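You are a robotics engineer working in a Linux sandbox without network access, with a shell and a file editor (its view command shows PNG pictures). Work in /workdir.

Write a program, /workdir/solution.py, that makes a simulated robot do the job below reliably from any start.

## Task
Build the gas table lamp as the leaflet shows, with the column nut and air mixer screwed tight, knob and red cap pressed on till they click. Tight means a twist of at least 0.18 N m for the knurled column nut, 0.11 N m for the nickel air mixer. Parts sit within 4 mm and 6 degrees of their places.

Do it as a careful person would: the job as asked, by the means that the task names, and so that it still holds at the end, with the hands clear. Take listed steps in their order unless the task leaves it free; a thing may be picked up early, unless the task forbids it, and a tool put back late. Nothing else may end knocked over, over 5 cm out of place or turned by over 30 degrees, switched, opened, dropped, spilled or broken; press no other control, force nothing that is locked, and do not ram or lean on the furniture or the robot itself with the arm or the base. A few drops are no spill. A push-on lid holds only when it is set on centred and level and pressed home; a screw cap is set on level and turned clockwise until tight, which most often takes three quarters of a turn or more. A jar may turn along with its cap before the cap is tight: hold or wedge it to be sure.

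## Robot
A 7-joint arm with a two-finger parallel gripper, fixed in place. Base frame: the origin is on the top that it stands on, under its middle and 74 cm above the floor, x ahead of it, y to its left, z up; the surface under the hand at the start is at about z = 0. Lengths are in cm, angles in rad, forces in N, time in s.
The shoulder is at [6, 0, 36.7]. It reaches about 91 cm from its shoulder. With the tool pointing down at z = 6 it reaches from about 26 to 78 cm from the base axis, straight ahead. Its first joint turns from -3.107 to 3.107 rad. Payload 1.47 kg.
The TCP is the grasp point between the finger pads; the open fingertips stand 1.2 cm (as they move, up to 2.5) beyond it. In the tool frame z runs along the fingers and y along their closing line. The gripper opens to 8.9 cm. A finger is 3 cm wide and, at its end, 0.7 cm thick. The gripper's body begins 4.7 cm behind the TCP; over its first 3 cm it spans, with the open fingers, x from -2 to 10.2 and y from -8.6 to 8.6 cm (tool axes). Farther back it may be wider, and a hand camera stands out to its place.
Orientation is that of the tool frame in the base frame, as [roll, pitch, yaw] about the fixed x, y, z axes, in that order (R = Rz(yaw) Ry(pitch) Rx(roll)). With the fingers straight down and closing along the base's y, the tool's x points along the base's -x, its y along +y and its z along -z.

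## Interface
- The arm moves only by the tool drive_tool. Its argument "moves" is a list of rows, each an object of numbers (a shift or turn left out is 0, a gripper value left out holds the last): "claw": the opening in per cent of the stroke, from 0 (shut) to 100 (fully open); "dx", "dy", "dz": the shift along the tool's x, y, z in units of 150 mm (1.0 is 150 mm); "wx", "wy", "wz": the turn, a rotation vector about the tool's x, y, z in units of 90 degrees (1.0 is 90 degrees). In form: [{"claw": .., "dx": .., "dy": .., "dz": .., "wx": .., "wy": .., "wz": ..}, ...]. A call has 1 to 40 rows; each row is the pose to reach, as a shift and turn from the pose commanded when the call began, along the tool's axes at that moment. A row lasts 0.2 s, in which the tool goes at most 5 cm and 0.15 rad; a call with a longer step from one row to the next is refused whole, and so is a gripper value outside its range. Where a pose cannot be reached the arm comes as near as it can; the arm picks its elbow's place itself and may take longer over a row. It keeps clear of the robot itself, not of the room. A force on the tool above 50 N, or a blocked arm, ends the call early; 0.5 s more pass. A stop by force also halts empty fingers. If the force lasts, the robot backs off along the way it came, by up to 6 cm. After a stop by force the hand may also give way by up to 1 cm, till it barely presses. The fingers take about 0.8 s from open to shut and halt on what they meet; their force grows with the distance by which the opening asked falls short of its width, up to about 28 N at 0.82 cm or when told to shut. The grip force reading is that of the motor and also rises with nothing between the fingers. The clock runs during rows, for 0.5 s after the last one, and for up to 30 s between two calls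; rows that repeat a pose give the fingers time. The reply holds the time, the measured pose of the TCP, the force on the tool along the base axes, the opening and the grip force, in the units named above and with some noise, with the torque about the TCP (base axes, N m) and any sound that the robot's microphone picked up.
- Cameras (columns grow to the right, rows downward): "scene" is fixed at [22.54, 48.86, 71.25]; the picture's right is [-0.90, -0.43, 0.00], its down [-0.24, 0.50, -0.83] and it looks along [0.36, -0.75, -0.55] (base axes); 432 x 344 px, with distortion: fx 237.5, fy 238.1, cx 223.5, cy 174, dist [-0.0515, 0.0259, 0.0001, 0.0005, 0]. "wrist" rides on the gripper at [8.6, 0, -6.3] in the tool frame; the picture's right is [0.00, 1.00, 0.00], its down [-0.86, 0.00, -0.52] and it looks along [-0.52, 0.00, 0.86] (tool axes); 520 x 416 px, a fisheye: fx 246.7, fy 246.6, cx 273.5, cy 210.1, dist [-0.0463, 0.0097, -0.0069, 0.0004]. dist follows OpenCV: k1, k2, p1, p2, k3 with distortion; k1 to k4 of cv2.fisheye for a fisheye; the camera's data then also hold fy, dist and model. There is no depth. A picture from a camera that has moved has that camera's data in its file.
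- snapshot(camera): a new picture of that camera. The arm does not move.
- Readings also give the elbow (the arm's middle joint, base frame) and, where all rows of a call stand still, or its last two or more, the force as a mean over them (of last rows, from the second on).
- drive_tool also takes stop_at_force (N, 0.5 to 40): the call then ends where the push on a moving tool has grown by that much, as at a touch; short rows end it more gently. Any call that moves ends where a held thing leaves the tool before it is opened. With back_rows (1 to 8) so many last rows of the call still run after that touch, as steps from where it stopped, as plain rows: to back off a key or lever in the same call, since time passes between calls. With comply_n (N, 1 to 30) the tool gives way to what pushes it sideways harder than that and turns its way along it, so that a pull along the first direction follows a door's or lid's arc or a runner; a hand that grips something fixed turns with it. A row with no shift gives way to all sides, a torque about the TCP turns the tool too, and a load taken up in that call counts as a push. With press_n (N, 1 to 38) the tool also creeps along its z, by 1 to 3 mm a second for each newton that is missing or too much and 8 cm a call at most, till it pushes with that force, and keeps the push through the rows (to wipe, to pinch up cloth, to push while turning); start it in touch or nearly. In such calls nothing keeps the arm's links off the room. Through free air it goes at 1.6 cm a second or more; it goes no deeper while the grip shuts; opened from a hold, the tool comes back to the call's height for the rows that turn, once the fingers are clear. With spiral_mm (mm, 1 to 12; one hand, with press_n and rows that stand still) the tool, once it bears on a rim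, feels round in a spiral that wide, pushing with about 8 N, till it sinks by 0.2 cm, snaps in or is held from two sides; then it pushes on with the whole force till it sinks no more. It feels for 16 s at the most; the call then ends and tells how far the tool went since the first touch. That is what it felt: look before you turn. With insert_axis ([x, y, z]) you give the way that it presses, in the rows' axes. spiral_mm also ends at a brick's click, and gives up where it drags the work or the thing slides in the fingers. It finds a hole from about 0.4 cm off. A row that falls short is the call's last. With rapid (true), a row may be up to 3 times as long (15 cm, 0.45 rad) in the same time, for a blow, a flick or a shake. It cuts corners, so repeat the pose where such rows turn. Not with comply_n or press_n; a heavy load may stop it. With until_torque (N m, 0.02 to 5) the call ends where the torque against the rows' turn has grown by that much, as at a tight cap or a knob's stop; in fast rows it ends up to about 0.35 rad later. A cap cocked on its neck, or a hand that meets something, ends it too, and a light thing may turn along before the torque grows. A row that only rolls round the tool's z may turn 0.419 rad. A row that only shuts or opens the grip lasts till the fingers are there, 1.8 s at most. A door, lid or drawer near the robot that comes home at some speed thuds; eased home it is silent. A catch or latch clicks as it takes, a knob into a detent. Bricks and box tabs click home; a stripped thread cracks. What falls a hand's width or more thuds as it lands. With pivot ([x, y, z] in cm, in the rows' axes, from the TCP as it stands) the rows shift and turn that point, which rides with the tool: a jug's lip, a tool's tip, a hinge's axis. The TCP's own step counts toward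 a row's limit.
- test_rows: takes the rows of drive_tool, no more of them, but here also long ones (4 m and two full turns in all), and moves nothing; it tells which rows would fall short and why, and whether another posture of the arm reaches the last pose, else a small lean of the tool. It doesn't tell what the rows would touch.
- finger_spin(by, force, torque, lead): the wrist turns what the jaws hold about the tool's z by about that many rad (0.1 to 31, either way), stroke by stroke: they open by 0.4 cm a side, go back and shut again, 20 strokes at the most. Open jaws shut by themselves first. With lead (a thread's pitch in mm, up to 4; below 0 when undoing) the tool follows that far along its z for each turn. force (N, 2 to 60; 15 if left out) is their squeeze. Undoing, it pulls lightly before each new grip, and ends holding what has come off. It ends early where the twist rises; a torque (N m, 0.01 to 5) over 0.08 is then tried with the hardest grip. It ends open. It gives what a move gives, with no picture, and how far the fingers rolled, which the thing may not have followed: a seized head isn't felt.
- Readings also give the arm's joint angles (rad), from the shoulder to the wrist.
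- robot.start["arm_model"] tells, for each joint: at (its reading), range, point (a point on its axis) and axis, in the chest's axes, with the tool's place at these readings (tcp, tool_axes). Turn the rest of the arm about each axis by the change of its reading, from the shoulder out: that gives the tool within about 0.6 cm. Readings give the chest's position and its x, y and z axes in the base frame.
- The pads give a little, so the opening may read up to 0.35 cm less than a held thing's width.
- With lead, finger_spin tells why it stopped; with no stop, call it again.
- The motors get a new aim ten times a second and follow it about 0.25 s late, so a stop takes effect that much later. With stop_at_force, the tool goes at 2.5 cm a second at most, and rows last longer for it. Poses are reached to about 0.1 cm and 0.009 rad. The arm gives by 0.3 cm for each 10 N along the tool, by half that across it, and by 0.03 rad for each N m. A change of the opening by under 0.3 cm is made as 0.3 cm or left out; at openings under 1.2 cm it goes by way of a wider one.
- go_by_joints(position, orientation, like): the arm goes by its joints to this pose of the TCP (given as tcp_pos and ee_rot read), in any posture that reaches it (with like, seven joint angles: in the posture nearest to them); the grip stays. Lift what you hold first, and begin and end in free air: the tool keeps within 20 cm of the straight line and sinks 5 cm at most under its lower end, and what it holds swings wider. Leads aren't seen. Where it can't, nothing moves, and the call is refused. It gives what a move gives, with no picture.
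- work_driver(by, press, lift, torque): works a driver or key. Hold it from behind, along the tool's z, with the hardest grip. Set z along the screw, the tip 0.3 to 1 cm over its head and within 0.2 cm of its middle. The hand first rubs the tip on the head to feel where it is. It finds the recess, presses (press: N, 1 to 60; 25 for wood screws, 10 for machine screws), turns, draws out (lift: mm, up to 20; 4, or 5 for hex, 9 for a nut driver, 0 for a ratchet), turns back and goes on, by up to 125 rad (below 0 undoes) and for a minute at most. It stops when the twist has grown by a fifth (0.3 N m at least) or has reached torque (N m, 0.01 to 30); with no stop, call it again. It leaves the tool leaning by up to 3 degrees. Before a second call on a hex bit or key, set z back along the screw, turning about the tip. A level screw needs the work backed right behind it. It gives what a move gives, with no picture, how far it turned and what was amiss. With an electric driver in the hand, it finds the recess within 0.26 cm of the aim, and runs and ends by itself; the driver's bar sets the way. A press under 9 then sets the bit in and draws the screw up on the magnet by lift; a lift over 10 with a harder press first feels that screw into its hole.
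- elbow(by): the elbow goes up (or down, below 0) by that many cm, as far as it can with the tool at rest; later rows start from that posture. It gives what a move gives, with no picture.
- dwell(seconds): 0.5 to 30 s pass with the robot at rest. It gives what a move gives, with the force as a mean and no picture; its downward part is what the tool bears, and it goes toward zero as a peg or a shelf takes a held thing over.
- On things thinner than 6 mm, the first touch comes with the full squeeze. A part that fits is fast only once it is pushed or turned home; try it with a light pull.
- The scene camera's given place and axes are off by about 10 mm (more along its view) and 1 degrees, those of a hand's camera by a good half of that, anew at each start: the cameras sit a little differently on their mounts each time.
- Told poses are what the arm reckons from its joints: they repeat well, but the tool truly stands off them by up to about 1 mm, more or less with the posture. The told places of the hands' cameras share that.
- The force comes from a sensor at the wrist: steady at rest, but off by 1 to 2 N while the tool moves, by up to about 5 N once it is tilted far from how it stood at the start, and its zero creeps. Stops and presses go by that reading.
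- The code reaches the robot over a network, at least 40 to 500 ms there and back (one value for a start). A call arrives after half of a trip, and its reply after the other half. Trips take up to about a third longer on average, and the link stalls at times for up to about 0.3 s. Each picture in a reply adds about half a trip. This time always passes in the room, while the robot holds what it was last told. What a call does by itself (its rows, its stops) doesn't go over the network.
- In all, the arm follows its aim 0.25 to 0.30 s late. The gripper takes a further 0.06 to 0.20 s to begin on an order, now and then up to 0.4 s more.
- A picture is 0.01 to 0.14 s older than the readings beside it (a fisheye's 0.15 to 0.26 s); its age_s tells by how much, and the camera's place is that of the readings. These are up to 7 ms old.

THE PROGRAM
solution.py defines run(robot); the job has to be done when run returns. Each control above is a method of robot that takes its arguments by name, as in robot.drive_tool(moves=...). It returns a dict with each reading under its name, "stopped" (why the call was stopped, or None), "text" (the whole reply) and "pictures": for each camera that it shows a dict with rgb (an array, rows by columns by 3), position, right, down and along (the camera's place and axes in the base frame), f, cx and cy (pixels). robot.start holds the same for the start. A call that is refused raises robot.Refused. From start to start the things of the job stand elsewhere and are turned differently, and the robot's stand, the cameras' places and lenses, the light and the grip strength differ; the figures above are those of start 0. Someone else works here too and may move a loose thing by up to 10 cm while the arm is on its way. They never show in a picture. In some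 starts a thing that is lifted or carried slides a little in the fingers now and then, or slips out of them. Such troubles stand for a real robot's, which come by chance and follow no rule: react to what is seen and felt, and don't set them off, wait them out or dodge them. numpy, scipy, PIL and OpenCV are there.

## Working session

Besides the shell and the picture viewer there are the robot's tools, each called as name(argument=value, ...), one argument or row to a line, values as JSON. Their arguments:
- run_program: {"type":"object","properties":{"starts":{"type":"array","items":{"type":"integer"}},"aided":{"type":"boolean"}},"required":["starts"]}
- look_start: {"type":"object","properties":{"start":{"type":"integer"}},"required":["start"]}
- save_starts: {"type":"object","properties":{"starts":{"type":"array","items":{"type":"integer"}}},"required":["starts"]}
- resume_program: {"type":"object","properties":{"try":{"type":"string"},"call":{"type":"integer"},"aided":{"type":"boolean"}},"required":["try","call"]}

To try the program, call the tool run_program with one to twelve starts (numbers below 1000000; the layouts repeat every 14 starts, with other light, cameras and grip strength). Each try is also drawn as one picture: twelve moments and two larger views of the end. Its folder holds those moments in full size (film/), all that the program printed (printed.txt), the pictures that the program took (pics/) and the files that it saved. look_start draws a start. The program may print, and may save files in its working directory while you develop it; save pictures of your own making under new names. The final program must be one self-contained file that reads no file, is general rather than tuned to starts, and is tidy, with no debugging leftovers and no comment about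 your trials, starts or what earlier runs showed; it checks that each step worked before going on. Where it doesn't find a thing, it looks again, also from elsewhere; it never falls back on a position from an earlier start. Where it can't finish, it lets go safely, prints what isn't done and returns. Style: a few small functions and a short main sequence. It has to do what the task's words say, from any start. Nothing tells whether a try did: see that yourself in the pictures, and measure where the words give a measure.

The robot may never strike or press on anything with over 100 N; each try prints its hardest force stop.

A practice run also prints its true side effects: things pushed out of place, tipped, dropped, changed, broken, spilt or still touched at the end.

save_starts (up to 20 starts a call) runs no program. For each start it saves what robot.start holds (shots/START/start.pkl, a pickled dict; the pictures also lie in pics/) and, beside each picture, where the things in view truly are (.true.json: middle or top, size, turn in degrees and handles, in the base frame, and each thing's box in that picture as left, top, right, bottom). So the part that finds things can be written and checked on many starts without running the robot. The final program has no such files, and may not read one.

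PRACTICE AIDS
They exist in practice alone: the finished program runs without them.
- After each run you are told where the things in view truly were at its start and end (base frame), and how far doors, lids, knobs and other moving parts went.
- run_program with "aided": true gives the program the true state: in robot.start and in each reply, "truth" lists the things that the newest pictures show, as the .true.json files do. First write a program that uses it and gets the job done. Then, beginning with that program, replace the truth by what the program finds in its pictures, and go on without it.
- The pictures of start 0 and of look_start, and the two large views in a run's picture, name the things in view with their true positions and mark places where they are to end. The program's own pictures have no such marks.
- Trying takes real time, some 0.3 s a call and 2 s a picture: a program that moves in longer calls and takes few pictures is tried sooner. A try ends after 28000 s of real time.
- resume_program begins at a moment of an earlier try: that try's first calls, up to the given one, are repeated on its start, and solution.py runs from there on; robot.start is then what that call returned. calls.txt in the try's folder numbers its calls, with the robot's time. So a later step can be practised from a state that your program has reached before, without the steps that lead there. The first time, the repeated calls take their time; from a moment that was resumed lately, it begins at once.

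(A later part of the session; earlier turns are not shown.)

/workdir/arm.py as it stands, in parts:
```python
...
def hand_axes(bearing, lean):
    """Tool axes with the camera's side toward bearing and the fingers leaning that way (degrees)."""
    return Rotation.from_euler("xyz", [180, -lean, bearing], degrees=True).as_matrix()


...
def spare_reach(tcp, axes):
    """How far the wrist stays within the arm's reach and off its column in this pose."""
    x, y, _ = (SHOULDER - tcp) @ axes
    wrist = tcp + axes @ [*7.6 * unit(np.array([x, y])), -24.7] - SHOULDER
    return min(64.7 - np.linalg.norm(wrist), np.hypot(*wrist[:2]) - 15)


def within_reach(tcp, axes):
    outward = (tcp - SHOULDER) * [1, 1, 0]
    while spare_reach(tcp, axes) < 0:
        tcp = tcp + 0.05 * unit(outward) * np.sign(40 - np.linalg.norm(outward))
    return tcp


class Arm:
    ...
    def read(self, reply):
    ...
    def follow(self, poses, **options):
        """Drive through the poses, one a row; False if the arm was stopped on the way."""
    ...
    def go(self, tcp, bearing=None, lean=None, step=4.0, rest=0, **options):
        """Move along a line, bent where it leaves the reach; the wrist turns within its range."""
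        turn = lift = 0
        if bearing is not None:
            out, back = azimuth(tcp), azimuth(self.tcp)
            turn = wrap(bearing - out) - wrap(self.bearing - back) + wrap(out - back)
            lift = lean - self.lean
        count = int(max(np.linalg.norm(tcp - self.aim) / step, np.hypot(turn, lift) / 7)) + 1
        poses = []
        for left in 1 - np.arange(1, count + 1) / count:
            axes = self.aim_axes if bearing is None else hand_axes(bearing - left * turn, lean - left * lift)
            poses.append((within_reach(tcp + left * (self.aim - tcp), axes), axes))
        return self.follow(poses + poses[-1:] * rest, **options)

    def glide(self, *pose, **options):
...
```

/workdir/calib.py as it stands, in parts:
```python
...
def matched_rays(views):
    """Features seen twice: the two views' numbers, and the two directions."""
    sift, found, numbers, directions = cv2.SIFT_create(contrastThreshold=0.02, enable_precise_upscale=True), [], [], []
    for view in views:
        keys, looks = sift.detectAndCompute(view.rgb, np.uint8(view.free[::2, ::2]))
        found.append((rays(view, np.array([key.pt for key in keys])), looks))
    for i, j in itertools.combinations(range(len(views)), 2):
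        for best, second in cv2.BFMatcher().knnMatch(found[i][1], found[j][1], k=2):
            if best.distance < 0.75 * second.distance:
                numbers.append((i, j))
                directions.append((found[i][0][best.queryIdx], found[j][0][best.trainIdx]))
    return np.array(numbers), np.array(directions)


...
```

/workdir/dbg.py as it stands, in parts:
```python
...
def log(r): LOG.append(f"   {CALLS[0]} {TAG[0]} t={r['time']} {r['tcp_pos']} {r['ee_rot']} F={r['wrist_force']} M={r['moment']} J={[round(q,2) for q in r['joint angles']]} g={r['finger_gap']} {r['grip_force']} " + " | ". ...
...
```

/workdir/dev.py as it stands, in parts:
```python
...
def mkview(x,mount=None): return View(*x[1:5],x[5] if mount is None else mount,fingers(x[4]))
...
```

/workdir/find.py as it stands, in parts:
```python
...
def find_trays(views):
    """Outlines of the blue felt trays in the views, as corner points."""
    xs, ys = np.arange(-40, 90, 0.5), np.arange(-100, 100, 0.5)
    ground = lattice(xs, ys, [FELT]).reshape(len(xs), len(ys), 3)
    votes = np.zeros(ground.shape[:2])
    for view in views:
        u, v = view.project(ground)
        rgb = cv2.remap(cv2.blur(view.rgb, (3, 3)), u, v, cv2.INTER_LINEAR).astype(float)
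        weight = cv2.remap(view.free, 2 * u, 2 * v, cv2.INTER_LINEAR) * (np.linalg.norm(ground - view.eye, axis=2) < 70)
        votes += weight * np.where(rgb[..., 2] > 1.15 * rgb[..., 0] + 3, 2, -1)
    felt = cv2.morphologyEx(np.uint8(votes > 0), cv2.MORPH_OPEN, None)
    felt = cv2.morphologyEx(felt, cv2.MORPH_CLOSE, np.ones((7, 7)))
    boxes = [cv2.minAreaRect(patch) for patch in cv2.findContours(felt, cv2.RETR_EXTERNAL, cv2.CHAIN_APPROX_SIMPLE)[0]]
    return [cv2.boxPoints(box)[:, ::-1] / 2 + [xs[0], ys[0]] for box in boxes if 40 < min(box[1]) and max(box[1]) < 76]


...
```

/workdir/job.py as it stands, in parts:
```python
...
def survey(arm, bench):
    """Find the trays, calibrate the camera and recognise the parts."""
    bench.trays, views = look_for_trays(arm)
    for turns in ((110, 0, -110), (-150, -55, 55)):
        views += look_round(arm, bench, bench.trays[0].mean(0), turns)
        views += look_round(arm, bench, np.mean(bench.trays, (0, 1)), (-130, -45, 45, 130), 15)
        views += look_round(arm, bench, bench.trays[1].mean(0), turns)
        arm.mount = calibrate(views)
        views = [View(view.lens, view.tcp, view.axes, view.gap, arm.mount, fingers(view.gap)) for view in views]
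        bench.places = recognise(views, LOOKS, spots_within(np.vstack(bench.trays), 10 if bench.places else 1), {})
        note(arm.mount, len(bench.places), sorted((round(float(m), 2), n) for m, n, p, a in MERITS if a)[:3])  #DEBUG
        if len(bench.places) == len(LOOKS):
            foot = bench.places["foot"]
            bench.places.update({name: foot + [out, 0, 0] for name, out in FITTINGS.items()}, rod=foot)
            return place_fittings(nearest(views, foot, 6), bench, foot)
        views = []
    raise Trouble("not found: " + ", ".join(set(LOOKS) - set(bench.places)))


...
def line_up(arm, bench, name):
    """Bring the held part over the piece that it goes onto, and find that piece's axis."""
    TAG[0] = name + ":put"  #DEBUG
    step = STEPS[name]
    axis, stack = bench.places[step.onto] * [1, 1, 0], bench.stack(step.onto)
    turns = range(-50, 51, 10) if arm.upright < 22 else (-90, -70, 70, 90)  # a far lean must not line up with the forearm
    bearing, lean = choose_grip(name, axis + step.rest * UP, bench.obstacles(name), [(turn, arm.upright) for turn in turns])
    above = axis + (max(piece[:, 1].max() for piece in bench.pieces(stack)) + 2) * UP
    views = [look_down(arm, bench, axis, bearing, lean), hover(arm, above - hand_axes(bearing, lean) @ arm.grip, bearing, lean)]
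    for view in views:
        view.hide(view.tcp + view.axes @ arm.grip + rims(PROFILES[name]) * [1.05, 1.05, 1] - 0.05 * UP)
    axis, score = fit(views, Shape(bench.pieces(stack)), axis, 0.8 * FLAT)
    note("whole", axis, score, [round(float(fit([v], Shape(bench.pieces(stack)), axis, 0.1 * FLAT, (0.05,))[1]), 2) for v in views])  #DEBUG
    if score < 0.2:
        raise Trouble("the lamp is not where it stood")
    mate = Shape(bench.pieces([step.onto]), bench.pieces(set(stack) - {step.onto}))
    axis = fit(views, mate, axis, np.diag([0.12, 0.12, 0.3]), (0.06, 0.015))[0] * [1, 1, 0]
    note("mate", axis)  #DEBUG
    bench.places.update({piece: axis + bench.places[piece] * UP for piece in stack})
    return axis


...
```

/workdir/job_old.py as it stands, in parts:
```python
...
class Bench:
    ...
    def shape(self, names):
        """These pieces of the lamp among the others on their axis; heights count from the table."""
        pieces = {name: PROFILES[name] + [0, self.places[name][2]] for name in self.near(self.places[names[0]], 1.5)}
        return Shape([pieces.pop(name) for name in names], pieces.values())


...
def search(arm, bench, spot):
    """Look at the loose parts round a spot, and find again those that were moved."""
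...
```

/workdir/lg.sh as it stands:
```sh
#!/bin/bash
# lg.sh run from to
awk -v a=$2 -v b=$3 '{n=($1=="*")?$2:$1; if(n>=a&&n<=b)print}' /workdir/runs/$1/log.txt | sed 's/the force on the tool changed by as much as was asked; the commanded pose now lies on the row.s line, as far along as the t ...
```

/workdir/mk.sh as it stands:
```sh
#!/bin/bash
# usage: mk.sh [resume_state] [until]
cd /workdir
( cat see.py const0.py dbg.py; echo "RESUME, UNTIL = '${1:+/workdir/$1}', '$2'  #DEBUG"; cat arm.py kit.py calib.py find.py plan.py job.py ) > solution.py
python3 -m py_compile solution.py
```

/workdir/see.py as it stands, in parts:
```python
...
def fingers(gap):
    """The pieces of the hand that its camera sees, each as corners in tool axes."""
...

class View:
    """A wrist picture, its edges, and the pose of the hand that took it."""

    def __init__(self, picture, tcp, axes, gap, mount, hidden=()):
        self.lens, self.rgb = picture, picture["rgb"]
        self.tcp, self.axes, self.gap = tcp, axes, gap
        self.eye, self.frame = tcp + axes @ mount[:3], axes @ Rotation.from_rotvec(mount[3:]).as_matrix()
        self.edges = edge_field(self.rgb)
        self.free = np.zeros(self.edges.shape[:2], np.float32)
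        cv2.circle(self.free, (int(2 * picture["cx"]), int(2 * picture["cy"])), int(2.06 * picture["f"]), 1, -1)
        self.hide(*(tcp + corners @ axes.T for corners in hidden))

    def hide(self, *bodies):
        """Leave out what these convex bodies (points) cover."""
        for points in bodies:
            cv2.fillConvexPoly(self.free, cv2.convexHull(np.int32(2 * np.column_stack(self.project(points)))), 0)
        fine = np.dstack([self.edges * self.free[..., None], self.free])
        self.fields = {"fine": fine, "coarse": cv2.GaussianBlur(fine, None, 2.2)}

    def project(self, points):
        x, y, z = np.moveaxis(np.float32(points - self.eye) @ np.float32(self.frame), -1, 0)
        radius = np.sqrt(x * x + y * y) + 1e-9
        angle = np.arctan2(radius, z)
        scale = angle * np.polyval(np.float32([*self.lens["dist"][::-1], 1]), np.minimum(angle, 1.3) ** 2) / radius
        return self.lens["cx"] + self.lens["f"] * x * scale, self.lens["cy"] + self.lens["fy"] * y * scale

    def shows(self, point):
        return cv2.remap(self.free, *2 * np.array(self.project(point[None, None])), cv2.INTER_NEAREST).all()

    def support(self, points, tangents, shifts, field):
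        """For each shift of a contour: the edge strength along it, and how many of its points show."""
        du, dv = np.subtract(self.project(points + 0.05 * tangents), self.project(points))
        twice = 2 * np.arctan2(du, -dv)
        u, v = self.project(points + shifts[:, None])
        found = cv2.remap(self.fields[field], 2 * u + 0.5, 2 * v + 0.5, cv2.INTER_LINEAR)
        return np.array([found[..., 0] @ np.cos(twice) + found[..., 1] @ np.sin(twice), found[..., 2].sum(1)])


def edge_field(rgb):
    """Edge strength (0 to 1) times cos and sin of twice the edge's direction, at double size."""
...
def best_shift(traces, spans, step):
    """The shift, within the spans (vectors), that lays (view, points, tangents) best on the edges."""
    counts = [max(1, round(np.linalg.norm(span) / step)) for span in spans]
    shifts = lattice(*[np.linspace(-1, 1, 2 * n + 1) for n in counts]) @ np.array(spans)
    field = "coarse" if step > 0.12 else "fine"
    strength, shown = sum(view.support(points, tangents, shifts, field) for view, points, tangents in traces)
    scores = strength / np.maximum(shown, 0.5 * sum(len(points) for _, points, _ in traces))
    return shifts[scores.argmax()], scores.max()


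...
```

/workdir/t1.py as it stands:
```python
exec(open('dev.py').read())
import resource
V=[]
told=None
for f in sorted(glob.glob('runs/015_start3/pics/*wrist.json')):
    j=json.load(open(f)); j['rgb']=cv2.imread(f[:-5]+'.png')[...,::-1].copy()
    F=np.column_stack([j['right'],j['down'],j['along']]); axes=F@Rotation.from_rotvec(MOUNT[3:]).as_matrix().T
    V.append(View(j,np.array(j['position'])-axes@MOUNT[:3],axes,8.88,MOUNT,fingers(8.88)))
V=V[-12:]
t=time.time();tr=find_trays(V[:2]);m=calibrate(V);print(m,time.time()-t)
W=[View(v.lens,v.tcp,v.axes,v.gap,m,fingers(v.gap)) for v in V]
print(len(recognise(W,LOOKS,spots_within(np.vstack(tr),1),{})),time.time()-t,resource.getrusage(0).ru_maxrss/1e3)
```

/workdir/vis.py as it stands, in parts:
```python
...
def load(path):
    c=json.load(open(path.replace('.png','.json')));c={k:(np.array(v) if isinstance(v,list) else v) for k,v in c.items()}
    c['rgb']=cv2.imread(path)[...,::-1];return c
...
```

```bash
cd /workdir && python3 - <<'E'
s=open('see.py').read()
a=s.index("class View:"); b=s.index("    def project(")
s=s[:a]+'''class View:
    """A wrist picture, its edges, and the pose of the hand that took it."""

    def __init__(self, picture, tcp, axes, gap, mount, hidden=()):
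        self.lens, self.rgb = picture, picture["rgb"]
        self.tcp, self.axes, self.gap = tcp, axes, gap
        self.fine = edge_field(self.rgb) * 1000
        self.free = np.zeros(self.fine.shape[:2], np.uint8)
        cv2.circle(self.free, (int(2 * picture["cx"]), int(2 * picture["cy"])), int(2.06 * picture["f"]), 1, -1)
        self.set_mount(mount, hidden)

    def set_mount(self, mount, hidden):
        self.eye, self.frame = self.tcp + self.axes @ mount[:3], self.axes @ Rotation.from_rotvec(mount[3:]).as_matrix()
        self.hide(*(self.tcp + corners @ self.axes.T for corners in hidden))

    def hide(self, *bodies):
        """Leave out what these convex bodies (points) cover."""
        for points in bodies:
            cv2.fillConvexPoly(self.free, cv2.convexHull(np.int32(2 * np.column_stack(self.project(points)))), 0)
        self.fine = np.int16(np.dstack([self.fine[..., :2] * self.free[..., None], self.free * 1000.0]))
        self.coarse = cv2.GaussianBlur(self.fine, None, 2.2)

'''+s[b:]
s=s.replace('''    def support(self, points, tangents, shifts, field):''','''    def support(self, points, tangents, shifts, coarse):''')
s=s.replace('''        found = cv2.remap(self.fields[field], 2 * u + 0.5, 2 * v + 0.5, cv2.INTER_LINEAR)
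''','''        found = cv2.remap(self.coarse if coarse else self.fine, 2 * u + 0.5, 2 * v + 0.5, cv2.INTER_LINEAR)
''').replace("found[..., 2].sum(1)])","found[..., 2].sum(1)]) / 1000")
s=s.replace('''    field = "coarse" if step > 0.12 else "fine"
''','').replace("shifts, field) for view","shifts, step > 0.12) for view")
open('see.py','w').write(s)
j=open('job.py').read()
j=j.replace('''        views = [View(view.lens, view.tcp, view.axes, view.gap, arm.mount, fingers(view.gap)) for view in views]
''','''        for view in views:
            view.set_mount(arm.mount, fingers(view.gap))
''')
open('job.py','w').write(j)
c=open('calib.py').read().replace("np.uint8(view.free[::2, ::2])","view.free[::2, ::2]"); open('calib.py','w').write(c)
f=open('find.py').read()
a=f.index("    votes = np.zeros"); b=f.index("    felt = cv2.morphologyEx(np.uint8")
f=f[:a]+'''    blueness, shown = [], []
    for view in views:
        pixels = np.array(view.project(ground))
        rgb = np.log(cv2.remap(cv2.blur(view.rgb, (3, 3)), *pixels, cv2.INTER_LINEAR) + 3.0)
        blueness.append(rgb[..., 2] - rgb[..., 0])
        shown.append((cv2.remap(view.free, *2 * pixels, cv2.INTER_NEAREST) > 0) & (np.linalg.norm(ground - view.eye, axis=2) < 70))
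    table = np.percentile(np.array(blueness)[np.array(shown)], 60)
    votes = np.sum(np.where(blueness > table + 0.22, 2, -1) * shown, 0)
'''+f[b:]
open('find.py','w').write(f)
a=open('arm.py').read()
a=a.replace("np.hypot(*wrist[:2]) - 15)","np.hypot(*wrist[:2]) - np.interp(tcp[2], [7, 14], [15, 18.5]))")
a=a.replace('''        poses = []
        for left in 1 - np.arange(1, count + 1) / count:
            axes = self.aim_axes if bearing is None else hand_axes(bearing - left * turn, lean - left * lift)
            poses.append((within_reach(tcp + left * (self.aim - tcp), axes), axes))
        return self.follow(poses + poses[-1:] * rest, **options)
''','''        poses = [(self.aim, self.aim_axes)]
        for left in 1 - np.arange(1, count + 1) / count:
            axes = self.aim_axes if bearing is None else hand_axes(bearing - left * turn, lean - left * lift)
            last, goal = poses[-1][0], within_reach(tcp + left * (self.aim - tcp), axes)
            poses += [(point, axes) for point in np.linspace(last, goal, int(np.linalg.norm(goal - last) / 4.5) + 2)[1:]]
        return self.follow(poses[1:] + poses[-1:] * rest, **options)
''')
open('arm.py','w').write(a)
E
python3 t1.py; cat > t2.py <<'E'
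exec(open('dev.py').read())
for f in sorted(glob.glob('runs/01[2-5]*/shots.pkl')):
    S=pickle.load(open(f,'rb'))
    if not S or S[0][0]: continue
    V=[mkview(x) for x in S[:3]]
    print(f[5:17],[[(*t.mean(0).round().astype(int).tolist(),int(np.linalg.norm(t[1]-t[0])),int(np.linalg.norm(t[2]-t[1]))) for t in find_trays(V[:n])] for n in (2,3)])
E
python3 t2.py
```

```text
[ 9.582  0.098 -6.335 -0.431 -0.427  1.524] 2.3774380683898926
19 20.835066080093384 461.444
012_start0/s [[(31, -15, 26, 25), (31, -64, 25, 27)], [(30, -64, 25, 28), (30, -15, 27, 25)]]
012_start2/s [[(31, -14, 26, 23), (31, -64, 26, 24)], [(33, -13, 26, 29), (31, -64, 26, 24)]]
012_start9/s [[(26, -14, 25, 27), (26, -64, 25, 27)], [(26, -14, 27, 25), (26, -64, 26, 27)]]
013_start1/s [[(32, -64, 24, 27), (31, -14, 25, 27)], [(32, -64, 24, 27), (31, -12, 27, 26)]]
013_start3/s [[(30, -13, 27, 25), (30, -63, 26, 24)], [(30, -13, 26, 25), (31, -63, 27, 25)]]
013_start4/s [[(31, -57, 24, 27), (30, -10, 24, 27)], [(31, -57, 24, 26), (31, -8, 28, 28)]]
013_start9/s [[(26, -14, 25, 27), (26, -64, 25, 27)], [(26, -14, 27, 25), (26, -64, 26, 27)]]
014_start1/s [[(32, -64, 25, 27), (31, -13, 24, 27)], [(32, -65, 24, 27), (31, -13, 25, 26)]]
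014_start3/s [[(30, -13, 27, 25), (30, -63, 26, 24)], [(30, -13, 25, 27), (30, -63, 26, 24)]]
014_start4/s [[(31, -57, 24, 27), (30, -10, 24, 27)], [(30, -10, 25, 26), (31, -57, 24, 27)]]
014_start9/s [[(26, -14, 26, 27), (26, -63, 27, 24)], [(26, -14, 26, 27), (26, -63, 27, 24)]]
015_start1/s [[(32, -64, 25, 27), (31, -13, 24, 26)], [(32, -64, 25, 26), (31, -13, 25, 26)]]
015_start10/ [[(30, -13, 27, 26), (30, -65, 27, 25)], [(30, -14, 26, 28), (30, -65, 28, 25)]]
015_start11/ [[(31, -13, 26, 25), (30, -65, 27, 24)], [(31, -13, 27, 25), (30, -65, 27, 24)]]
015_start12/ [[(32, -63, 24, 26), (31, -15, 24, 26)], [(32, -63, 24, 26), (31, -15, 25, 26)]]
015_start7/s [[(32, -64, 24, 27), (30, -13, 25, 27)], [(32, -64, 24, 28), (30, -13, 25, 27)]]
```

```bash
cd /workdir && cat > sm.py <<'E'
import sys,re,glob
for d in sorted(sum((glob.glob(f'runs/{a}*') for a in sys.argv[1:]),[])):
    try: L=open(d+'/log.txt').read().split('\n')
    except OSError: continue
    N=[re.match(r'\* (\d+) ([a-z ]*):([a-z]+) (.*)',l) for l in L]; N=[m.groups() for m in N if m]
    num=lambda t:[float(x) for x in re.findall(r'-?\d+\.\d*|-?\d+',t)]
    print('==',d[5:],re.sub(r'\s+',' ',next((l for l in L if l.startswith('*') and "[(" in l and ':' not in l),''))[:130])
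    o=[]
    for c,n,p,t in N:
        v=num(t); n=n.split()[-1]
        if t.startswith('rest') and (abs(v[2])>.15 or abs(v[0])>.12 or abs(v[1])>.12): o.append(f'{n} rest {v}')
        if t.startswith('over seat') and (abs(v[0])>.2 or v[1]<.65): o.append(f'{n} seat {v}')
        if t.startswith('whole') and v[3]<.33: o.append(f'{n} whole {v[3:]}')
        if t.startswith('grip') and v[2]<.3 and (n,p)!=('cover','put'): o.append(f'{n}:{p} room {v}')
        if t.startswith(('TROUBLE','search','lamp')): o.append(c+' '+n+' '+re.sub(r'\s+|array|np.float64',' ',t)[:150])
        if t.startswith('doubt'): o.append(f'{c} {n} doubt {v[-1]}')
    off={}
    for c,n,p,t in N:
        if t.startswith('OFF'):
            v=num(t)[:4]
            if n not in off or max(abs(a-b)/s for a,b,s in zip(v,off[n],(.2,.2,.2,2.5)))>1: off[n]=v; o.append(f'{c} {n}:{p} OFF {v}')
    for l in L:
        if 'first touch' in l: o.append('SPIRAL '+' '.join(l.split()[:3]))
        m=re.search('heard: ([^|]*)',l)
        if m and 'press' not in l: o.append('heard '+m[1]+' '.join(l.split()[:3]))
    print('  ','; '.join(o))
    print('   spin',[(l.split()[2][:3],round(float(re.search(r'rolled: ([\d.]+)',l)[1])),num(l.split('t=')[1])[3],'S' if 'torque asked' in l else '?' if 'stopped' in l else '') for l in L if 'rolled' in l],'press',[max([num(t)[1] for c,n,p,t in N if t.startswith('pressed') and n==k and num(t)[2]==0]+[0]) for k in('red cap','knob')])
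E
python3 sm.py 015 | tr -d "'"; ./mk.sh
```

```text
== 015_start1 * 26 [ 8.23 0.25 -6.65 -0.41 -0.43 1.53] 19 [(0.79, mixing tube), (0.87, foot), (0.87, shade)]
   head seat [-0.03, 0.61, 16.2, 18.2, 0.0]; shade seat [-0.23, 0.66, 15.3, 22.1, 0.0]; crown seat [-0.27, 0.61, 21.2, 22.4, 0.0]
   spin [(nut, 19, 12.05, ), (nut, 16, 11.85, ), (nut, 2, 11.84, S), (mix, 19, 13.87, ), (mix, 5, 13.79, S)] press [15.7, 22.7]
== 015_start10 * 24 [ 8.74 0.28 -5.17 -0.42 -0.43 1.53] 19 [(0.84, mixing tube), (0.95, shutter ring), (0.97, gallery)]
   29 cap doubt 0.06; 43 cap search [(red cap,  ([ 27.1, -73.9, 0.9]),  ([ 30.08, -68.05, 0.9 ]))] [(red cap, 0.68)]; cap:put room [0.0, 4.0, 0.03]; knob rest [0.17, -0.29, 0.03]; mantle rest [0.15, -0.07, -0.05]
   spin [(nut, 19, 11.98, ), (nut, 16, 11.68, ), (nut, 4, 11.6, S), (mix, 19, 13.8, ), (mix, 5, 13.64, S)] press [16.4, 16.9]
== 015_start11 * 26 [ 8.73 -0.52 -6.73 -0.43 -0.43 1.52] 19 [(0.92, gallery), (0.94, collar), (0.95, column nut)]
   tube rest [-0.06, -0.14, -0.01]
   spin [(nut, 19, 12.33, ), (nut, 16, 12.23, ), (nut, 2, 12.23, S), (mix, 19, 13.99, ), (mix, 5, 13.99, S)] press [15.8, 24.2]
== 015_start12 
   
   spin [] press [0, 0]
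== 015_start7 * 26 [ 8.31 0.52 -6.03 -0.42 -0.42 1.54] 19 [(0.88, mixing tube), (0.88, shade), (0.91, foot)]
   knob rest [0.1, -0.2, 0.07]; 109 cover doubt 0.02; 117 cover TROUBLE the arm fell short (None); 119 cover TROUBLE the arm fell short (None); 121 cover TROUBLE the arm fell short (None); 123 cover TROUBLE the arm fell short (None); 125 cover TROUBLE the arm fell short (None); 127 cover TROUBLE the arm fell short (None)
   spin [] press [23.1, 27.1]
```

run_program(
  starts=[3,7,12,13,16,19],
  aided=true,
)

```text
start 3: the program ran to its end; ended at 1017 s after 492 calls; force stops 0; side effects: none; picture: runs/018_start3/film.png
truly, at the start (base frame, cm): table lamp foot middle [34.4, -38.5, 5.1], turned -82.0 degrees; brass foot cover middle [19.8, -21.5, 1.6], turned -93.0 degrees; bronze spindle middle [20.5, -53.1, 1.9], turned -93.0 degrees; blue china ball middle [34.1, -61.1, 2.4], turned -93.0 degrees; copper collar middle [20.1, -59.7, 1.4], turned -93.0 degrees; air shutter ring middle [27.1, -60.1, 1.7], turned -93.0 degrees; blued mixing tube middle [40.4, -74.0, 3.3], turned -93.0 degrees; pierced gallery middle [29.8, -22.1, 1.8], turned -93.0 degrees; bronze burner head middle [26.7, -66.7, 1.9], turned -93.0 degrees; white lamp mantle middle [33.4, -73.7, 3.4], turned -93.0 degrees; shade carrier middle [23.0, -7.4, 1.5], turned -93.0 degrees; glass chimney middle [41.7, -62.9, 5.9], turned -93.0 degrees; green glass shade middle [38.2, -8.3, 4.3], turned -93.0 degrees; nickel shade crown middle [39.8, -22.7, 1.5], turned -93.0 degrees; copper smoke cowl middle [37.9, -54.1, 2.5], turned -93.0 degrees; knurled column nut middle [19.7, -66.3, 2.2], turned -93.0 degrees
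truly, at the end (base frame, cm): table lamp foot middle [34.5, -38.5, 5.1], turned -82.0 degrees; brass foot cover middle [34.3, -37.1, 2.3], turned -87.0 degrees; blue china ball middle [34.3, -37.1, 6.5], turned 29.0 degrees; white lamp mantle middle [34.3, -37.1, 19.1], turned -87.0 degrees; shade carrier middle [34.3, -37.1, 15.6], turned -99.0 degrees; glass chimney middle [34.3, -37.1, 20.1], turned -87.0 degrees; green glass shade middle [34.3, -37.0, 18.7], turned -132.0 degrees; nickel shade crown middle [34.3, -37.0, 21.8], turned -92.0 degrees; copper smoke cowl middle [34.4, -37.1, 25.9], turned -86.0 degrees; black gas knob middle [35.1, -43.3, 3.2], turned -100.0 degrees; gas table lamp leaflet middle [57.8, -38.0, 13.3], turned -88.0 degrees
shade carrier: it slipped out of the fingers

start 7: the program ran to its end; ended at 1066 s after 488 calls; force stops 1, the hardest at 59 N; side effects: none; picture: runs/018_start7/film.png
truly, at the start (base frame, cm): table lamp foot middle [34.3, -39.3, 5.1], turned -84.0 degrees; brass foot cover middle [20.5, -21.6, 1.6], turned -90.0 degrees; bronze spindle middle [21.3, -54.0, 1.9], turned -90.0 degrees; blue china ball middle [35.4, -61.2, 2.4], turned -90.0 degrees; copper collar middle [21.3, -60.6, 1.4], turned -90.0 degrees; air shutter ring middle [28.3, -60.6, 1.7], turned -90.0 degrees; blued mixing tube middle [42.3, -73.8, 3.3], turned -90.0 degrees; pierced gallery middle [30.5, -21.6, 1.8], turned -90.0 degrees; bronze burner head middle [28.3, -67.2, 1.9], turned -90.0 degrees; white lamp mantle middle [35.3, -73.8, 3.4], turned -90.0 degrees; shade carrier middle [23.0, -7.3, 1.5], turned -90.0 degrees; glass chimney middle [43.0, -62.6, 5.9], turned -90.0 degrees; green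 glass shade middle [38.2, -7.4, 4.3], turned -90.0 degrees; nickel shade crown middle [40.5, -21.7, 1.5], turned -90.0 degrees; copper smoke cowl middle [38.8, -54.0, 2.5], turned -90.0 degrees; knurled column nut middle [21.3, -67.2, 2.2], turned -90.0 degrees
truly, at the end (base frame, cm): table lamp foot middle [34.3, -39.3, 5.1], turned -84.0 degrees; brass foot cover middle [34.2, -37.9, 2.3], turned -87.0 degrees; white lamp mantle middle [34.2, -38.0, 19.1], turned -165.0 degrees; shade carrier middle [34.3, -37.9, 15.6], turned -101.0 degrees; glass chimney middle [34.3, -37.9, 20.1], turned -84.0 degrees; green glass shade middle [34.3, -37.9, 18.7], turned -130.0 degrees; nickel shade crown middle [34.3, -37.9, 21.8], turned -101.0 degrees; copper smoke cowl middle [34.3, -37.9, 25.9], turned -85.0 degrees; black gas knob middle [34.8, -44.1, 3.2], turned -58.0 degrees; gas table lamp leaflet middle [57.8, -37.6, 13.3], turned -88.0 degrees

start 12: the program ran to its end; ended at 1066 s after 482 calls; force stops 0; side effects: none; picture: runs/018_start12/film.png
truly, at the start (base frame, cm): table lamp foot middle [32.4, -39.2, 5.1], turned -93.0 degrees; brass foot cover middle [20.7, -23.8, 1.6], turned -91.0 degrees; bronze spindle middle [21.3, -54.0, 1.9], turned -90.0 degrees; blue china ball middle [35.4, -61.2, 2.4], turned -90.0 degrees; copper collar middle [21.3, -60.6, 1.4], turned -90.0 degrees; air shutter ring middle [28.3, -60.6, 1.7], turned -90.0 degrees; blued mixing tube middle [42.3, -73.8, 3.3], turned -90.0 degrees; pierced gallery middle [30.7, -23.9, 1.8], turned -91.0 degrees; bronze burner head middle [28.3, -67.2, 1.9], turned -90.0 degrees; white lamp mantle middle [35.3, -73.8, 3.4], turned -90.0 degrees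; shade carrier middle [23.3, -9.5, 1.5], turned -91.0 degrees; glass chimney middle [43.0, -62.6, 5.9], turned -90.0 degrees; green glass shade middle [38.5, -9.7, 4.3], turned -91.0 degrees; nickel shade crown middle [40.7, -24.1, 1.5], turned -91.0 degrees; copper smoke cowl middle [38.8, -54.0, 2.5], turned -90.0 degrees; knurled column nut middle [21.3, -67.2, 2.2], turned -90.0 degrees
truly, at the end (base frame, cm): table lamp foot middle [32.4, -39.2, 5.1], turned -93.0 degrees; shade carrier middle [32.5, -37.8, 15.6], turned -119.0 degrees; glass chimney middle [32.5, -37.7, 20.1], turned -87.0 degrees; green glass shade middle [32.5, -37.7, 18.7], turned -132.0 degrees; nickel shade crown middle [32.6, -37.7, 21.8], turned -100.0 degrees; copper smoke cowl middle [32.6, -37.8, 25.9], turned -86.0 degrees; black gas knob middle [32.2, -44.0, 3.2], turned -71.0 degrees; gas table lamp leaflet middle [57.1, -40.3, 13.3], turned -90.0 degrees

start 13: the program ran to its end; ended at 1243 s after 490 calls; force stops 0; side effects: none; picture: runs/018_start13/film.png
truly, at the start (base frame, cm): table lamp foot middle [29.7, -38.8, 5.1], turned -89.0 degrees; brass foot cover middle [20.8, -22.8, 1.6], turned -85.0 degrees; bronze spindle middle [21.3, -54.0, 1.9], turned -90.0 degrees; blue china ball middle [35.4, -61.2, 2.4], turned -90.0 degrees; copper collar middle [21.3, -60.6, 1.4], turned -90.0 degrees; air shutter ring middle [28.3, -60.6, 1.7], turned -90.0 degrees; pierced gallery middle [30.8, -22.0, 1.8], turned -85.0 degrees; bronze burner head middle [28.3, -67.2, 1.9], turned -90.0 degrees; white lamp mantle middle [35.3, -73.8, 3.4], turned -90.0 degrees; shade carrier middle [22.0, -8.4, 1.5], turned -85.0 degrees; glass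 chimney middle [43.0, -62.6, 5.9], turned -90.0 degrees; green glass shade middle [37.2, -7.1, 4.3], turned -85.0 degrees; nickel shade crown middle [40.8, -21.2, 1.5], turned -85.0 degrees; copper smoke cowl middle [38.8, -54.0, 2.5], turned -90.0 degrees; knurled column nut middle [21.3, -67.2, 2.2], turned -90.0 degrees; nickel air mixer middle [28.3, -54.0, 2.3], turned -90.0 degrees
truly, at the end (base frame, cm): table lamp foot middle [29.7, -38.8, 5.1], turned -89.0 degrees; brass foot cover middle [29.7, -37.4, 2.3], turned -87.0 degrees; blue china ball middle [29.7, -37.4, 6.5], turned 27.0 degrees; white lamp mantle middle [29.8, -37.5, 19.1], turned -149.0 degrees; shade carrier middle [29.8, -37.4, 15.6], turned -115.0 degrees; glass chimney middle [29.8, -37.4, 20.1], turned -89.0 degrees; green glass shade middle [29.8, -37.4, 18.7], turned -130.0 degrees; nickel shade crown middle [29.8, -37.4, 21.8], turned -101.0 degrees; copper smoke cowl middle [29.8, -37.4, 25.9], turned -89.0 degrees; black gas knob middle [29.8, -43.6, 3.2], turned -63.0 degrees; gas table lamp leaflet middle [58.5, -38.2, 13.3], turned -90.0 degrees

start 16: the program ran to its end; ended at 1350 s after 553 calls; force stops 0; side effects: none; picture: runs/018_start16/film.png
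truly, at the start (base frame, cm): table lamp foot middle [34.1, -39.3, 5.1], turned -97.0 degrees; brass foot cover middle [21.4, -22.3, 1.6], turned -89.0 degrees; bronze spindle middle [20.6, -54.7, 1.9], turned -92.0 degrees; blue china ball middle [34.5, -62.4, 2.4], turned -92.0 degrees; copper collar middle [20.4, -61.3, 1.4], turned -92.0 degrees; air shutter ring middle [27.4, -61.5, 1.7], turned -92.0 degrees; blued mixing tube middle [40.9, -75.2, 3.3], turned -92.0 degrees; pierced gallery middle [31.4, -22.1, 1.8], turned -89.0 degrees; bronze burner head middle [27.2, -68.1, 1.9], turned -92.0 degrees; white lamp mantle middle [33.9, -74.9, 3.4], turned -92.0 degrees; shade carrier middle [23.5, -7.9, 1.5], turned -89.0 degrees; glass chimney middle [42.0, -64.0, 5.9], turned -92.0 degrees; green glass shade middle [38.7, -7.7, 4.3], turned -89.0 degrees; nickel shade crown middle [41.4, -21.9, 1.5], turned -89.0 degrees; copper smoke cowl middle [38.1, -55.3, 2.5], turned -92.0 degrees; knurled column nut middle [20.2, -67.9, 2.2], turned -92.0 degrees
truly, at the end (base frame, cm): table lamp foot middle [34.1, -39.3, 5.1], turned -97.0 degrees; white lamp mantle middle [34.3, -38.0, 19.1], turned -166.0 degrees; shade carrier middle [34.4, -37.9, 15.6], turned -96.0 degrees; glass chimney middle [34.3, -37.9, 20.1], turned -85.0 degrees; green glass shade middle [34.4, -37.9, 18.7], turned -129.0 degrees; nickel shade crown middle [34.4, -37.9, 21.8], turned -101.0 degrees; copper smoke cowl middle [34.4, -37.9, 25.9], turned -57.0 degrees; black gas knob middle [33.5, -44.1, 3.2], turned -81.0 degrees; gas table lamp leaflet middle [57.7, -40.4, 13.3], turned -92.0 degrees
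column nut: it does not get tight
column nut: the arm fell short (None)
chimney: it slipped out of the fingers
chimney: it slipped out of the fingers
smoke cowl: it slipped out of the fingers

start 19: the program ran to its end; ended at 1123 s after 562 calls; force stops 0; side effects: none; picture: runs/018_start19/film.png
truly, at the start (base frame, cm): table lamp foot middle [31.1, -38.9, 5.1], turned -85.0 degrees; brass foot cover middle [21.3, -22.3, 1.6], turned -88.0 degrees; bronze spindle middle [21.3, -54.0, 1.9], turned -90.0 degrees; blue china ball middle [35.4, -61.2, 2.4], turned -90.0 degrees; copper collar middle [21.3, -60.6, 1.4], turned -90.0 degrees; air shutter ring middle [28.3, -60.6, 1.7], turned -90.0 degrees; blued mixing tube middle [42.3, -73.8, 3.3], turned -90.0 degrees; pierced gallery middle [31.3, -21.9, 1.8], turned -88.0 degrees; bronze burner head middle [28.3, -67.2, 1.9], turned -90.0 degrees; white lamp mantle middle [35.3, -73.8, 3.4], turned -90.0 degrees; shade carrier middle [23.2, -7.9, 1.5], turned -88.0 degrees; glass chimney middle [43.0, -62.6, 5.9], turned -90.0 degrees; green glass shade middle [38.4, -7.4, 4.3], turned -88.0 degrees; nickel shade crown middle [41.3, -21.6, 1.5], turned -88.0 degrees; copper smoke cowl middle [38.8, -54.0, 2.5], turned -90.0 degrees; knurled column nut middle [21.3, -67.2, 2.2], turned -90.0 degrees
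truly, at the end (base frame, cm): table lamp foot middle [31.1, -38.8, 5.1], turned -85.0 degrees; brass foot cover middle [31.0, -37.5, 2.3], turned -91.0 degrees; white lamp mantle middle [31.0, -37.5, 19.1], turned -148.0 degrees; shade carrier middle [31.1, -37.5, 15.6], turned -120.0 degrees; glass chimney middle [31.1, -37.5, 20.1], turned -87.0 degrees; green glass shade middle [31.1, -37.4, 18.7], turned -131.0 degrees; nickel shade crown middle [31.1, -37.4, 21.8], turned -51.0 degrees; copper smoke cowl middle [31.1, -37.5, 25.9], turned -88.0 degrees; black gas knob middle [31.6, -43.6, 3.2], turned -71.0 degrees; gas table lamp leaflet middle [58.3, -38.6, 13.3], turned -90.0 degrees
spindle: it slipped out of the fingers
shade carrier: it slipped out of the fingers
shade crown: it slipped out of the fingers
```

```bash
cd /workdir; python3 sm.py 018 | tr -d "'"
```

```text
== 018_start12 * 26 [ 9.22 -0.1 -7.12 -0.43 -0.42 1.53] 19 [(0.8, mixing tube), (0.8, shade), (0.81, gallery)]
   ring seat [-0.33, 0.7, 11.0, 12.6, 0.0]; 270 tube doubt 0.39; tube rest [0.14, -0.01, -0.06]; cowl rest [0.07, -0.15, -0.04]; cowl seat [-0.1, 0.6, 24.3, 27.5, 0.0]
   spin [(nut, 19, 12.0, ), (nut, 16, 11.82, ), (nut, 2, 11.8, S), (mix, 19, 13.86, ), (mix, 5, 13.78, S)] press [16.2, 15.8]
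== 018_start13 * 26 [ 9.29 0.04 -6.55 -0.44 -0.42 1.53] 19 [(0.93, gallery), (0.96, red cap), (0.99, shade)]
   knob rest [0.1, -0.16, 0.05]; 171 collar doubt 0.04; 185 collar search [(collar,  ([ 21.33, -60.55, 0.9 ]),  ([ 22.5 , -53.05, 0.9 ]))] [(collar, 0.92)]; 73 knob:put OFF [-0.26, 0.06, -0.07, 1.0]
   spin [(nut, 19, 12.02, ), (nut, 16, 11.84, ), (nut, 2, 11.84, S), (mix, 19, 13.82, ), (mix, 5, 13.78, S)] press [22.8, 16.7]
== 018_start16 * 26 [ 8.76 -0.08 -6.27 -0.42 -0.43 1.52] 19 [(0.82, gallery), (0.9, mixing tube), (0.93, foot)]
   knob rest [0.07, -0.16, -0.02]; 218 nut TROUBLE it does not get tight; 224 nut TROUBLE the arm fell short (None); 234 nut lamp [ 34.35 -37.92 0. ] [ 34.3 -37.92 0. ] 0.54; carrier rest [0.14, -0.08, 0.29]; 421 chimney TROUBLE it slipped out of the fingers; 434 chimney TROUBLE it slipped out of the fingers; shade seat [-0.0, 0.64, 15.3, 22.2, 0.0]; 514 cowl TROUBLE it slipped out of the fingers; 529 cowl search [(smoke cowl,  ([ 38.13, -55.2 , 0.9 ]),  ([ 36.02, -56.8 , 0.9 ]))] [(smoke cowl, 0.86)]; 402 shade carrier:lower OFF [0.0, 0.05, 0.38, 1.0]; 421 chimney:gripped OFF [-0.27, 0.01, 3.9, 0.0]; 514 smoke cowl:gripped OFF [0.16, 2.69, 3.97, 0.0]
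   spin [(nut, 19, 12.04, ), (nut, 16, 11.76, ), (nut, 4, 11.78, ?), (nut, 0, 11.77, ?), (nut, 0, 11.76, ?), (nut, 0, 12.38, S), (mix, 19, 13.86, ), (mix, 5, 13.73, S)] press [7.6, 17.4]
== 018_start19 * 24 [ 8.77 -0.4 -6.7 -0.41 -0.42 1.52] 19 [(0.84, mixing tube), (0.86, gallery), (0.87, shutter ring)]
   knob rest [0.17, -0.22, 0.05]; knob seat [-0.23, 0.55]; 130 spindle TROUBLE it slipped out of the fingers; 207 nut doubt 0.03; 221 nut search [(column nut,  ([ 21.32, -67.26, 0.9 ]),  ([ 26.48, -73.67, 0.9 ]))] [(column nut, 0.52)]; ring rest [0.02, 0.0, 0.24]; gallery rest [0.04, -0.07, 0.34]; 422 carrier TROUBLE it slipped out of the fingers; 509 crown TROUBLE it slipped out of the fingers; cowl seat [-0.37, 0.72, 24.3, 27.5, 0.0]; 130 spindle:gripped OFF [-0.07, 0.01, 4.04, 0.0]; 297 shutter ring:gripped OFF [-0.05, 0.02, 0.25, 0.0]; 355 gallery:put OFF [0.11, -0.02, 0.29, 2.0]; 422 shade carrier:gripped OFF [0.59, 0.05, 2.76, 0.0]; 509 shade crown:put OFF [-0.05, -0.16, 21.65, 0.0]; SPIRAL 245 column nut:lower; SPIRAL 334 mixing tube:lower
   spin [(nut, 19, 11.94, ), (nut, 16, 11.64, ), (nut, 3, 11.56, S), (mix, 19, 13.71, ), (mix, 5, 13.54, S)] press [15.1, 23.7]
== 018_start3 * 24 [ 9.59 0.1 -6.35 -0.43 -0.43 1.52] 19 [(0.84, gallery), (0.89, mixing tube), (0.89, shade)]
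   knob rest [0.13, -0.24, 0.03]; knob seat [-0.3, 0.66]; spindle rest [-0.02, -0.04, 4.35]; ring rest [0.02, -0.05, 0.26]; ring seat [-0.33, 0.79, 11.0, 12.6, 0.0]; 386 carrier TROUBLE it slipped out of the fingers; 394 carrier lamp [ 34.26 -37.08 0. ] [ 34.27 -37.07 0. ] 0.38; carrier seat [-0.16, 0.56, 13.9, 18.5, 11.0]; carrier seat [0.49, 0.61, 13.9, 18.5, 11.0]; 402 carrier lamp [ 34.27 -37.07 0. ] [ 34.25 -37.09 0. ] 0.36; carrier seat [-0.13, 0.57, 13.9, 18.5, 11.0]; shade seat [-0.27, 0.66, 15.3, 22.2, 0.0]; 259 shutter ring:put OFF [-0.07, 0.03, 0.26, 0.0]; 386 shade carrier:put OFF [1.6, 0.08, 7.74, 9.0]; SPIRAL 297 mixing tube:lower
   spin [(nut, 19, 12.02, ), (nut, 16, 11.86, ), (nut, 2, 11.77, S), (mix, 19, 13.97, ), (mix, 5, 13.92, S)] press [14.9, 15.5]
== 018_start7 * 26 [ 8.32 0.51 -6.03 -0.42 -0.42 1.53] 19 [(0.88, shade), (0.9, mixing tube), (0.91, foot)]
   cap rest [-0.01, -0.04, 0.25]; knob rest [0.15, -0.2, 0.04]; knob seat [-0.23, 0.85]; 276 tube doubt 0.38; shade seat [-0.4, 0.59, 15.3, 22.2, 0.0]
   spin [(nut, 19, 12.01, ), (nut, 16, 11.8, ), (nut, 2, 11.8, S), (mix, 19, 13.91, ), (mix, 5, 13.91, S)] press [23.0, 31.9]
```

```bash
cd /workdir && grep -h -B1 "left the tool" runs/018_*/log.txt | grep -v '^\*\|^--' | sed -E 's/ \[[^]]*\] F=/ F=/; s/ M=.* g=/ g=/; s/; the commanded.*//; s/  */ /g'; echo; ./lg.sh 018_start16 211 226 420 | sed -E 's/ J=.* g=/ g=/' | grep -v '^\*'; ./lg.sh 018_start16 236 243 320 | sed -E 's/ J=.* g=/ g=/'| grep -v '^\*'; ./lg.sh 018_start3 122 131 200 | sed -E 's/ J=.* g=/ g=/'
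```

```text
 421 chimney:gripped t=1107.4 [42.01, -63.93, 14.76] F=[-0.8, 0.5, -0.3] g=2.96 2.2 stopped in row 7: the held thing left the tool
 434 chimney:gripped t=1129.1 [42.14, -63.98, 14.74] F=[-0.6, 0.7, -0.4] g=0.0 18.0 stopped in row 7: the held thing left the tool
 514 smoke cowl:gripped t=1278.2 [38.14, -55.23, 9.62] F=[-0.8, 0.6, -0.1] g=0.0 21.1 stopped in row 7: the held thing left the tool
 130 spindle:gripped t=222.9 [21.39, -54.02, 8.06] F=[-0.4, 0.0, 0.2] g=0.0 22.5 stopped in row 7: the held thing left the tool
 422 shade carrier:gripped t=908.9 [23.43, -8.05, 6.58] F=[-0.7, -0.8, -0.1] g=0.0 1.8 stopped in row 5: the held thing left the tool
 509 shade crown:put t=1047.0 [41.25, -21.5, 24.86] F=[-0.8, -1.0, -1.0] g=0.26 2.3 stopped in row 5: the held thing left the tool
 384 shade carrier:put t=831.9 [26.43, -29.8, 26.51] F=[0.8, 0.9, -0.6] g=5.87 28.0 
 386 shade carrier:put t=833.8 [34.4, -37.23, 26.4] F=[0.6, 1.2, -0.2] g=4.8 0.1 stopped in row 5: the held thing left the tool

 211 column nut:lower t=407.1 [34.29 -37.85 12.39] [3.142 0.0 -0.925] F=[-0.3 0.2 0.5] M=[0.02 -0.05 0.0] g=2.55 27.8 stopped in row 12: FSTOP
 212 column nut:lower t=408.2 [34.29 -37.85 12.39] [3.142 -0.002 -0.925] F=[-0.5 0.0 0.4] M=[0.01 -0.09 0.0] g=2.55 27.7 
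 213 column nut:lower t=409.4 [34.29 -37.85 12.38] [3.142 -0.002 -0.925] F=[-0.6 0.1 0.4] M=[-0.01 -0.09 0.01] g=3.6 0.1 
 214 column nut:screw t=473.7 [34.29 -37.94 12.04] [3.13 0.005 1.855] F=[-0.5 0.0 0.1] M=[0.01 -0.08 0.01] g=3.89 0.0 fingers rolled: 19.199 | strokes: 7
 215 column nut:screw t=534.9 [34.28 -37.86 11.76] [-3.141 0.023 1.85] F=[-0.4 -0.1 -0.2] M=[0.0 -0.06 0.01] g=3.89 0.0 fingers rolled: 15.708 | strokes: 6
 216 column nut:screw t=578.5 [34.3 -37.68 11.78] [3.133 0.021 1.447] F=[-0.9 0.6 -0.1] M=[-0.02 -0.14 -0.01] g=2.61 27.5 fingers rolled: 4.189 | strokes: 7 | stopped: the arm has no room for the strokes
 217 column nut:screw t=605.3 [34.3 -37.68 11.77] [3.133 0.021 1.447] F=[-0.9 0.0 0.0] M=[0.03 -0.2 -0.04] g=2.61 27.7 fingers rolled: 0.035 | strokes: 5 | stopped: the arm has no room for the strokes
 218 column nut:screw t=633.5 [34.3 -37.69 11.76] [3.135 0.021 1.448] F=[-0.6 0.2 0.3] M=[-0.08 -0.03 0.04] g=2.61 27.5 fingers rolled: 0.035 | strokes: 5 | stopped: the arm has no room for the strokes
 219 column nut:stock t=635.0 [34.3 -37.69 11.75] [3.135 0.021 1.448] F=[-0.7 0.3 -0.2] M=[-0.05 -0.1 0.01] g=3.8 0.0 
 220 column nut:stock t=637.2 [34.33 -37.66 16.09] [3.135 0.021 1.448] F=[-0.6 0.6 -0.3] M=[-0.09 -0.08 0.0] g=3.8 0.1 
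 221 column nut:stock t=638.4 [34.26 -37.68 22.03] [3.133 0.023 1.447] F=[-0.5 0.3 0.0] M=[-0.06 -0.07 0.0] g=3.8 0.1 
 222 column nut:stock t=639.7 [34.28 -37.71 28.03] [3.134 0.023 1.449] F=[-0.4 0.6 -0.3] M=[-0.09 -0.05 0.01] g=3.8 0.1 
 224 column nut:stock t=641.1 [34.24 -37.72 27.93] [3.135 0.022 1.412] F=[-0.8 0.2 -0.3] M=[-0.03 -0.13 0.02] g=3.8 0.0 out of reach approached as far as the arm can: row 1 (row 1: joint 7 at its end (1 is at the shoulder); short by 0.2 cm and 0.087 rad)
 225 column nut:stock t=642.2 [34.27 -37.7 27.95] [3.135 0.021 1.414] F=[-0.7 0.2 -0.1] M=[-0.02 -0.12 0.01] g=3.8 0.1 
 226 column nut:stock t=644.0 [34.25 -37.68 30.0] [3.135 0.021 1.414] F=[-0.7 0.3 -0.2] M=[-0.05 -0.11 0.0] g=3.8 0.1 
 236 column nut:screw t=675.6 [37.8 -34.33 24.02] [3.135 -0.003 0.817] F=[-0.6 0.3 0.0] M=[-0.05 -0.08 0.01] g=3.8 0.0 
 237 column nut:screw t=679.5 [34.34 -37.92 16.58] [3.141 0.002 -0.925] F=[-0.5 0.5 -0.2] M=[-0.07 -0.08 0.0] g=3.8 0.0 
 238 column nut:screw t=680.9 [34.23 -37.94 15.42] [3.141 0.002 -0.927] F=[-0.6 0.2 -0.2] M=[-0.04 -0.08 0.0] g=3.8 0.1 
 239 column nut:screw t=683.6 [34.38 -37.96 12.27] [3.141 0.004 -0.927] F=[-0.6 0.4 0.0] M=[-0.06 -0.09 0.0] g=3.8 0.1 
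 240 column nut:screw t=684.8 [34.37 -37.94 12.38] [3.141 0.002 -0.927] F=[-0.7 0.3 -0.2] M=[-0.05 -0.1 0.0] g=3.8 0.1 
 241 column nut:screw t=686.1 [34.31 -37.87 12.38] [3.141 0.002 -0.927] F=[-0.6 0.0 -0.4] M=[-0.01 -0.09 0.01] g=3.8 0.0 
 242 column nut:screw t=698.8 [34.29 -37.92 12.38] [-3.14 0.002 -1.136] F=[-0.4 0.5 0.0] M=[-0.08 -0.06 0.0] g=3.92 0.0 fingers rolled: 0.017 | strokes: 2 | stopped: the twist at the wrist rose to the torque asked for
 243 column nut:screw t=699.8 [34.29 -37.92 12.38] [-3.14 0.002 -1.136] F=[-0.4 0.6 0.0] M=[-0.09 -0.07 0.0] g=3.92 0.2 
* 122 spindle:pick there spindle 1.35 spindle 1.35 collar 0.89 air mixer 1.13 spindle 0.65
 123 spindle:pick t=220.1 [20.45 -53.15 4.46] [3.14 0.002 -1.307] F=[0.6 0.9 0.1] M=[-0.14 0.09 0.0] g=3.72 0.1 
 124 spindle:pick t=221.6 [20.49 -53.14 3.99] [3.141 0.002 -1.307] F=[0.1 0.7 0.0] M=[-0.12 0.02 0.0] g=3.72 0.1 
 125 spindle:pick t=222.8 [20.5 -53.13 3.99] [3.141 0.002 -1.307] F=[0.1 0.9 -0.1] M=[-0.14 0.02 0.0] g=2.49 28.3 
* 125 spindle:pick gap 2.49 grip [-0.01 -0.02 3.09]
 127 spindle:gripped t=225.1 [20.49 -53.08 8.0] [3.141 0.002 -1.307] F=[0.6 0.8 -0.6] M=[-0.12 0.08 -0.01] g=2.49 28.3 
* 127 spindle:put grip 0.00 0 room 0.59
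 128 spindle:put t=226.3 [20.5 -53.1 16.05] [3.141 0.004 -1.307] F=[0.0 0.6 -0.9] M=[-0.08 0.01 0.01] g=2.49 27.6 
 129 spindle:put t=228.7 [28.47 -29.41 16.11] [3.14 -0.004 -0.922] F=[0.4 0.8 -0.8] M=[-0.12 0.06 0.0] g=2.49 28.1 
 131 spindle:put t=230.5 [34.25 -37.2 15.25] [3.141 0.0 -0.92] F=[0.3 0.9 -0.9] M=[-0.14 0.06 0.0] g=2.49 27.9 
```

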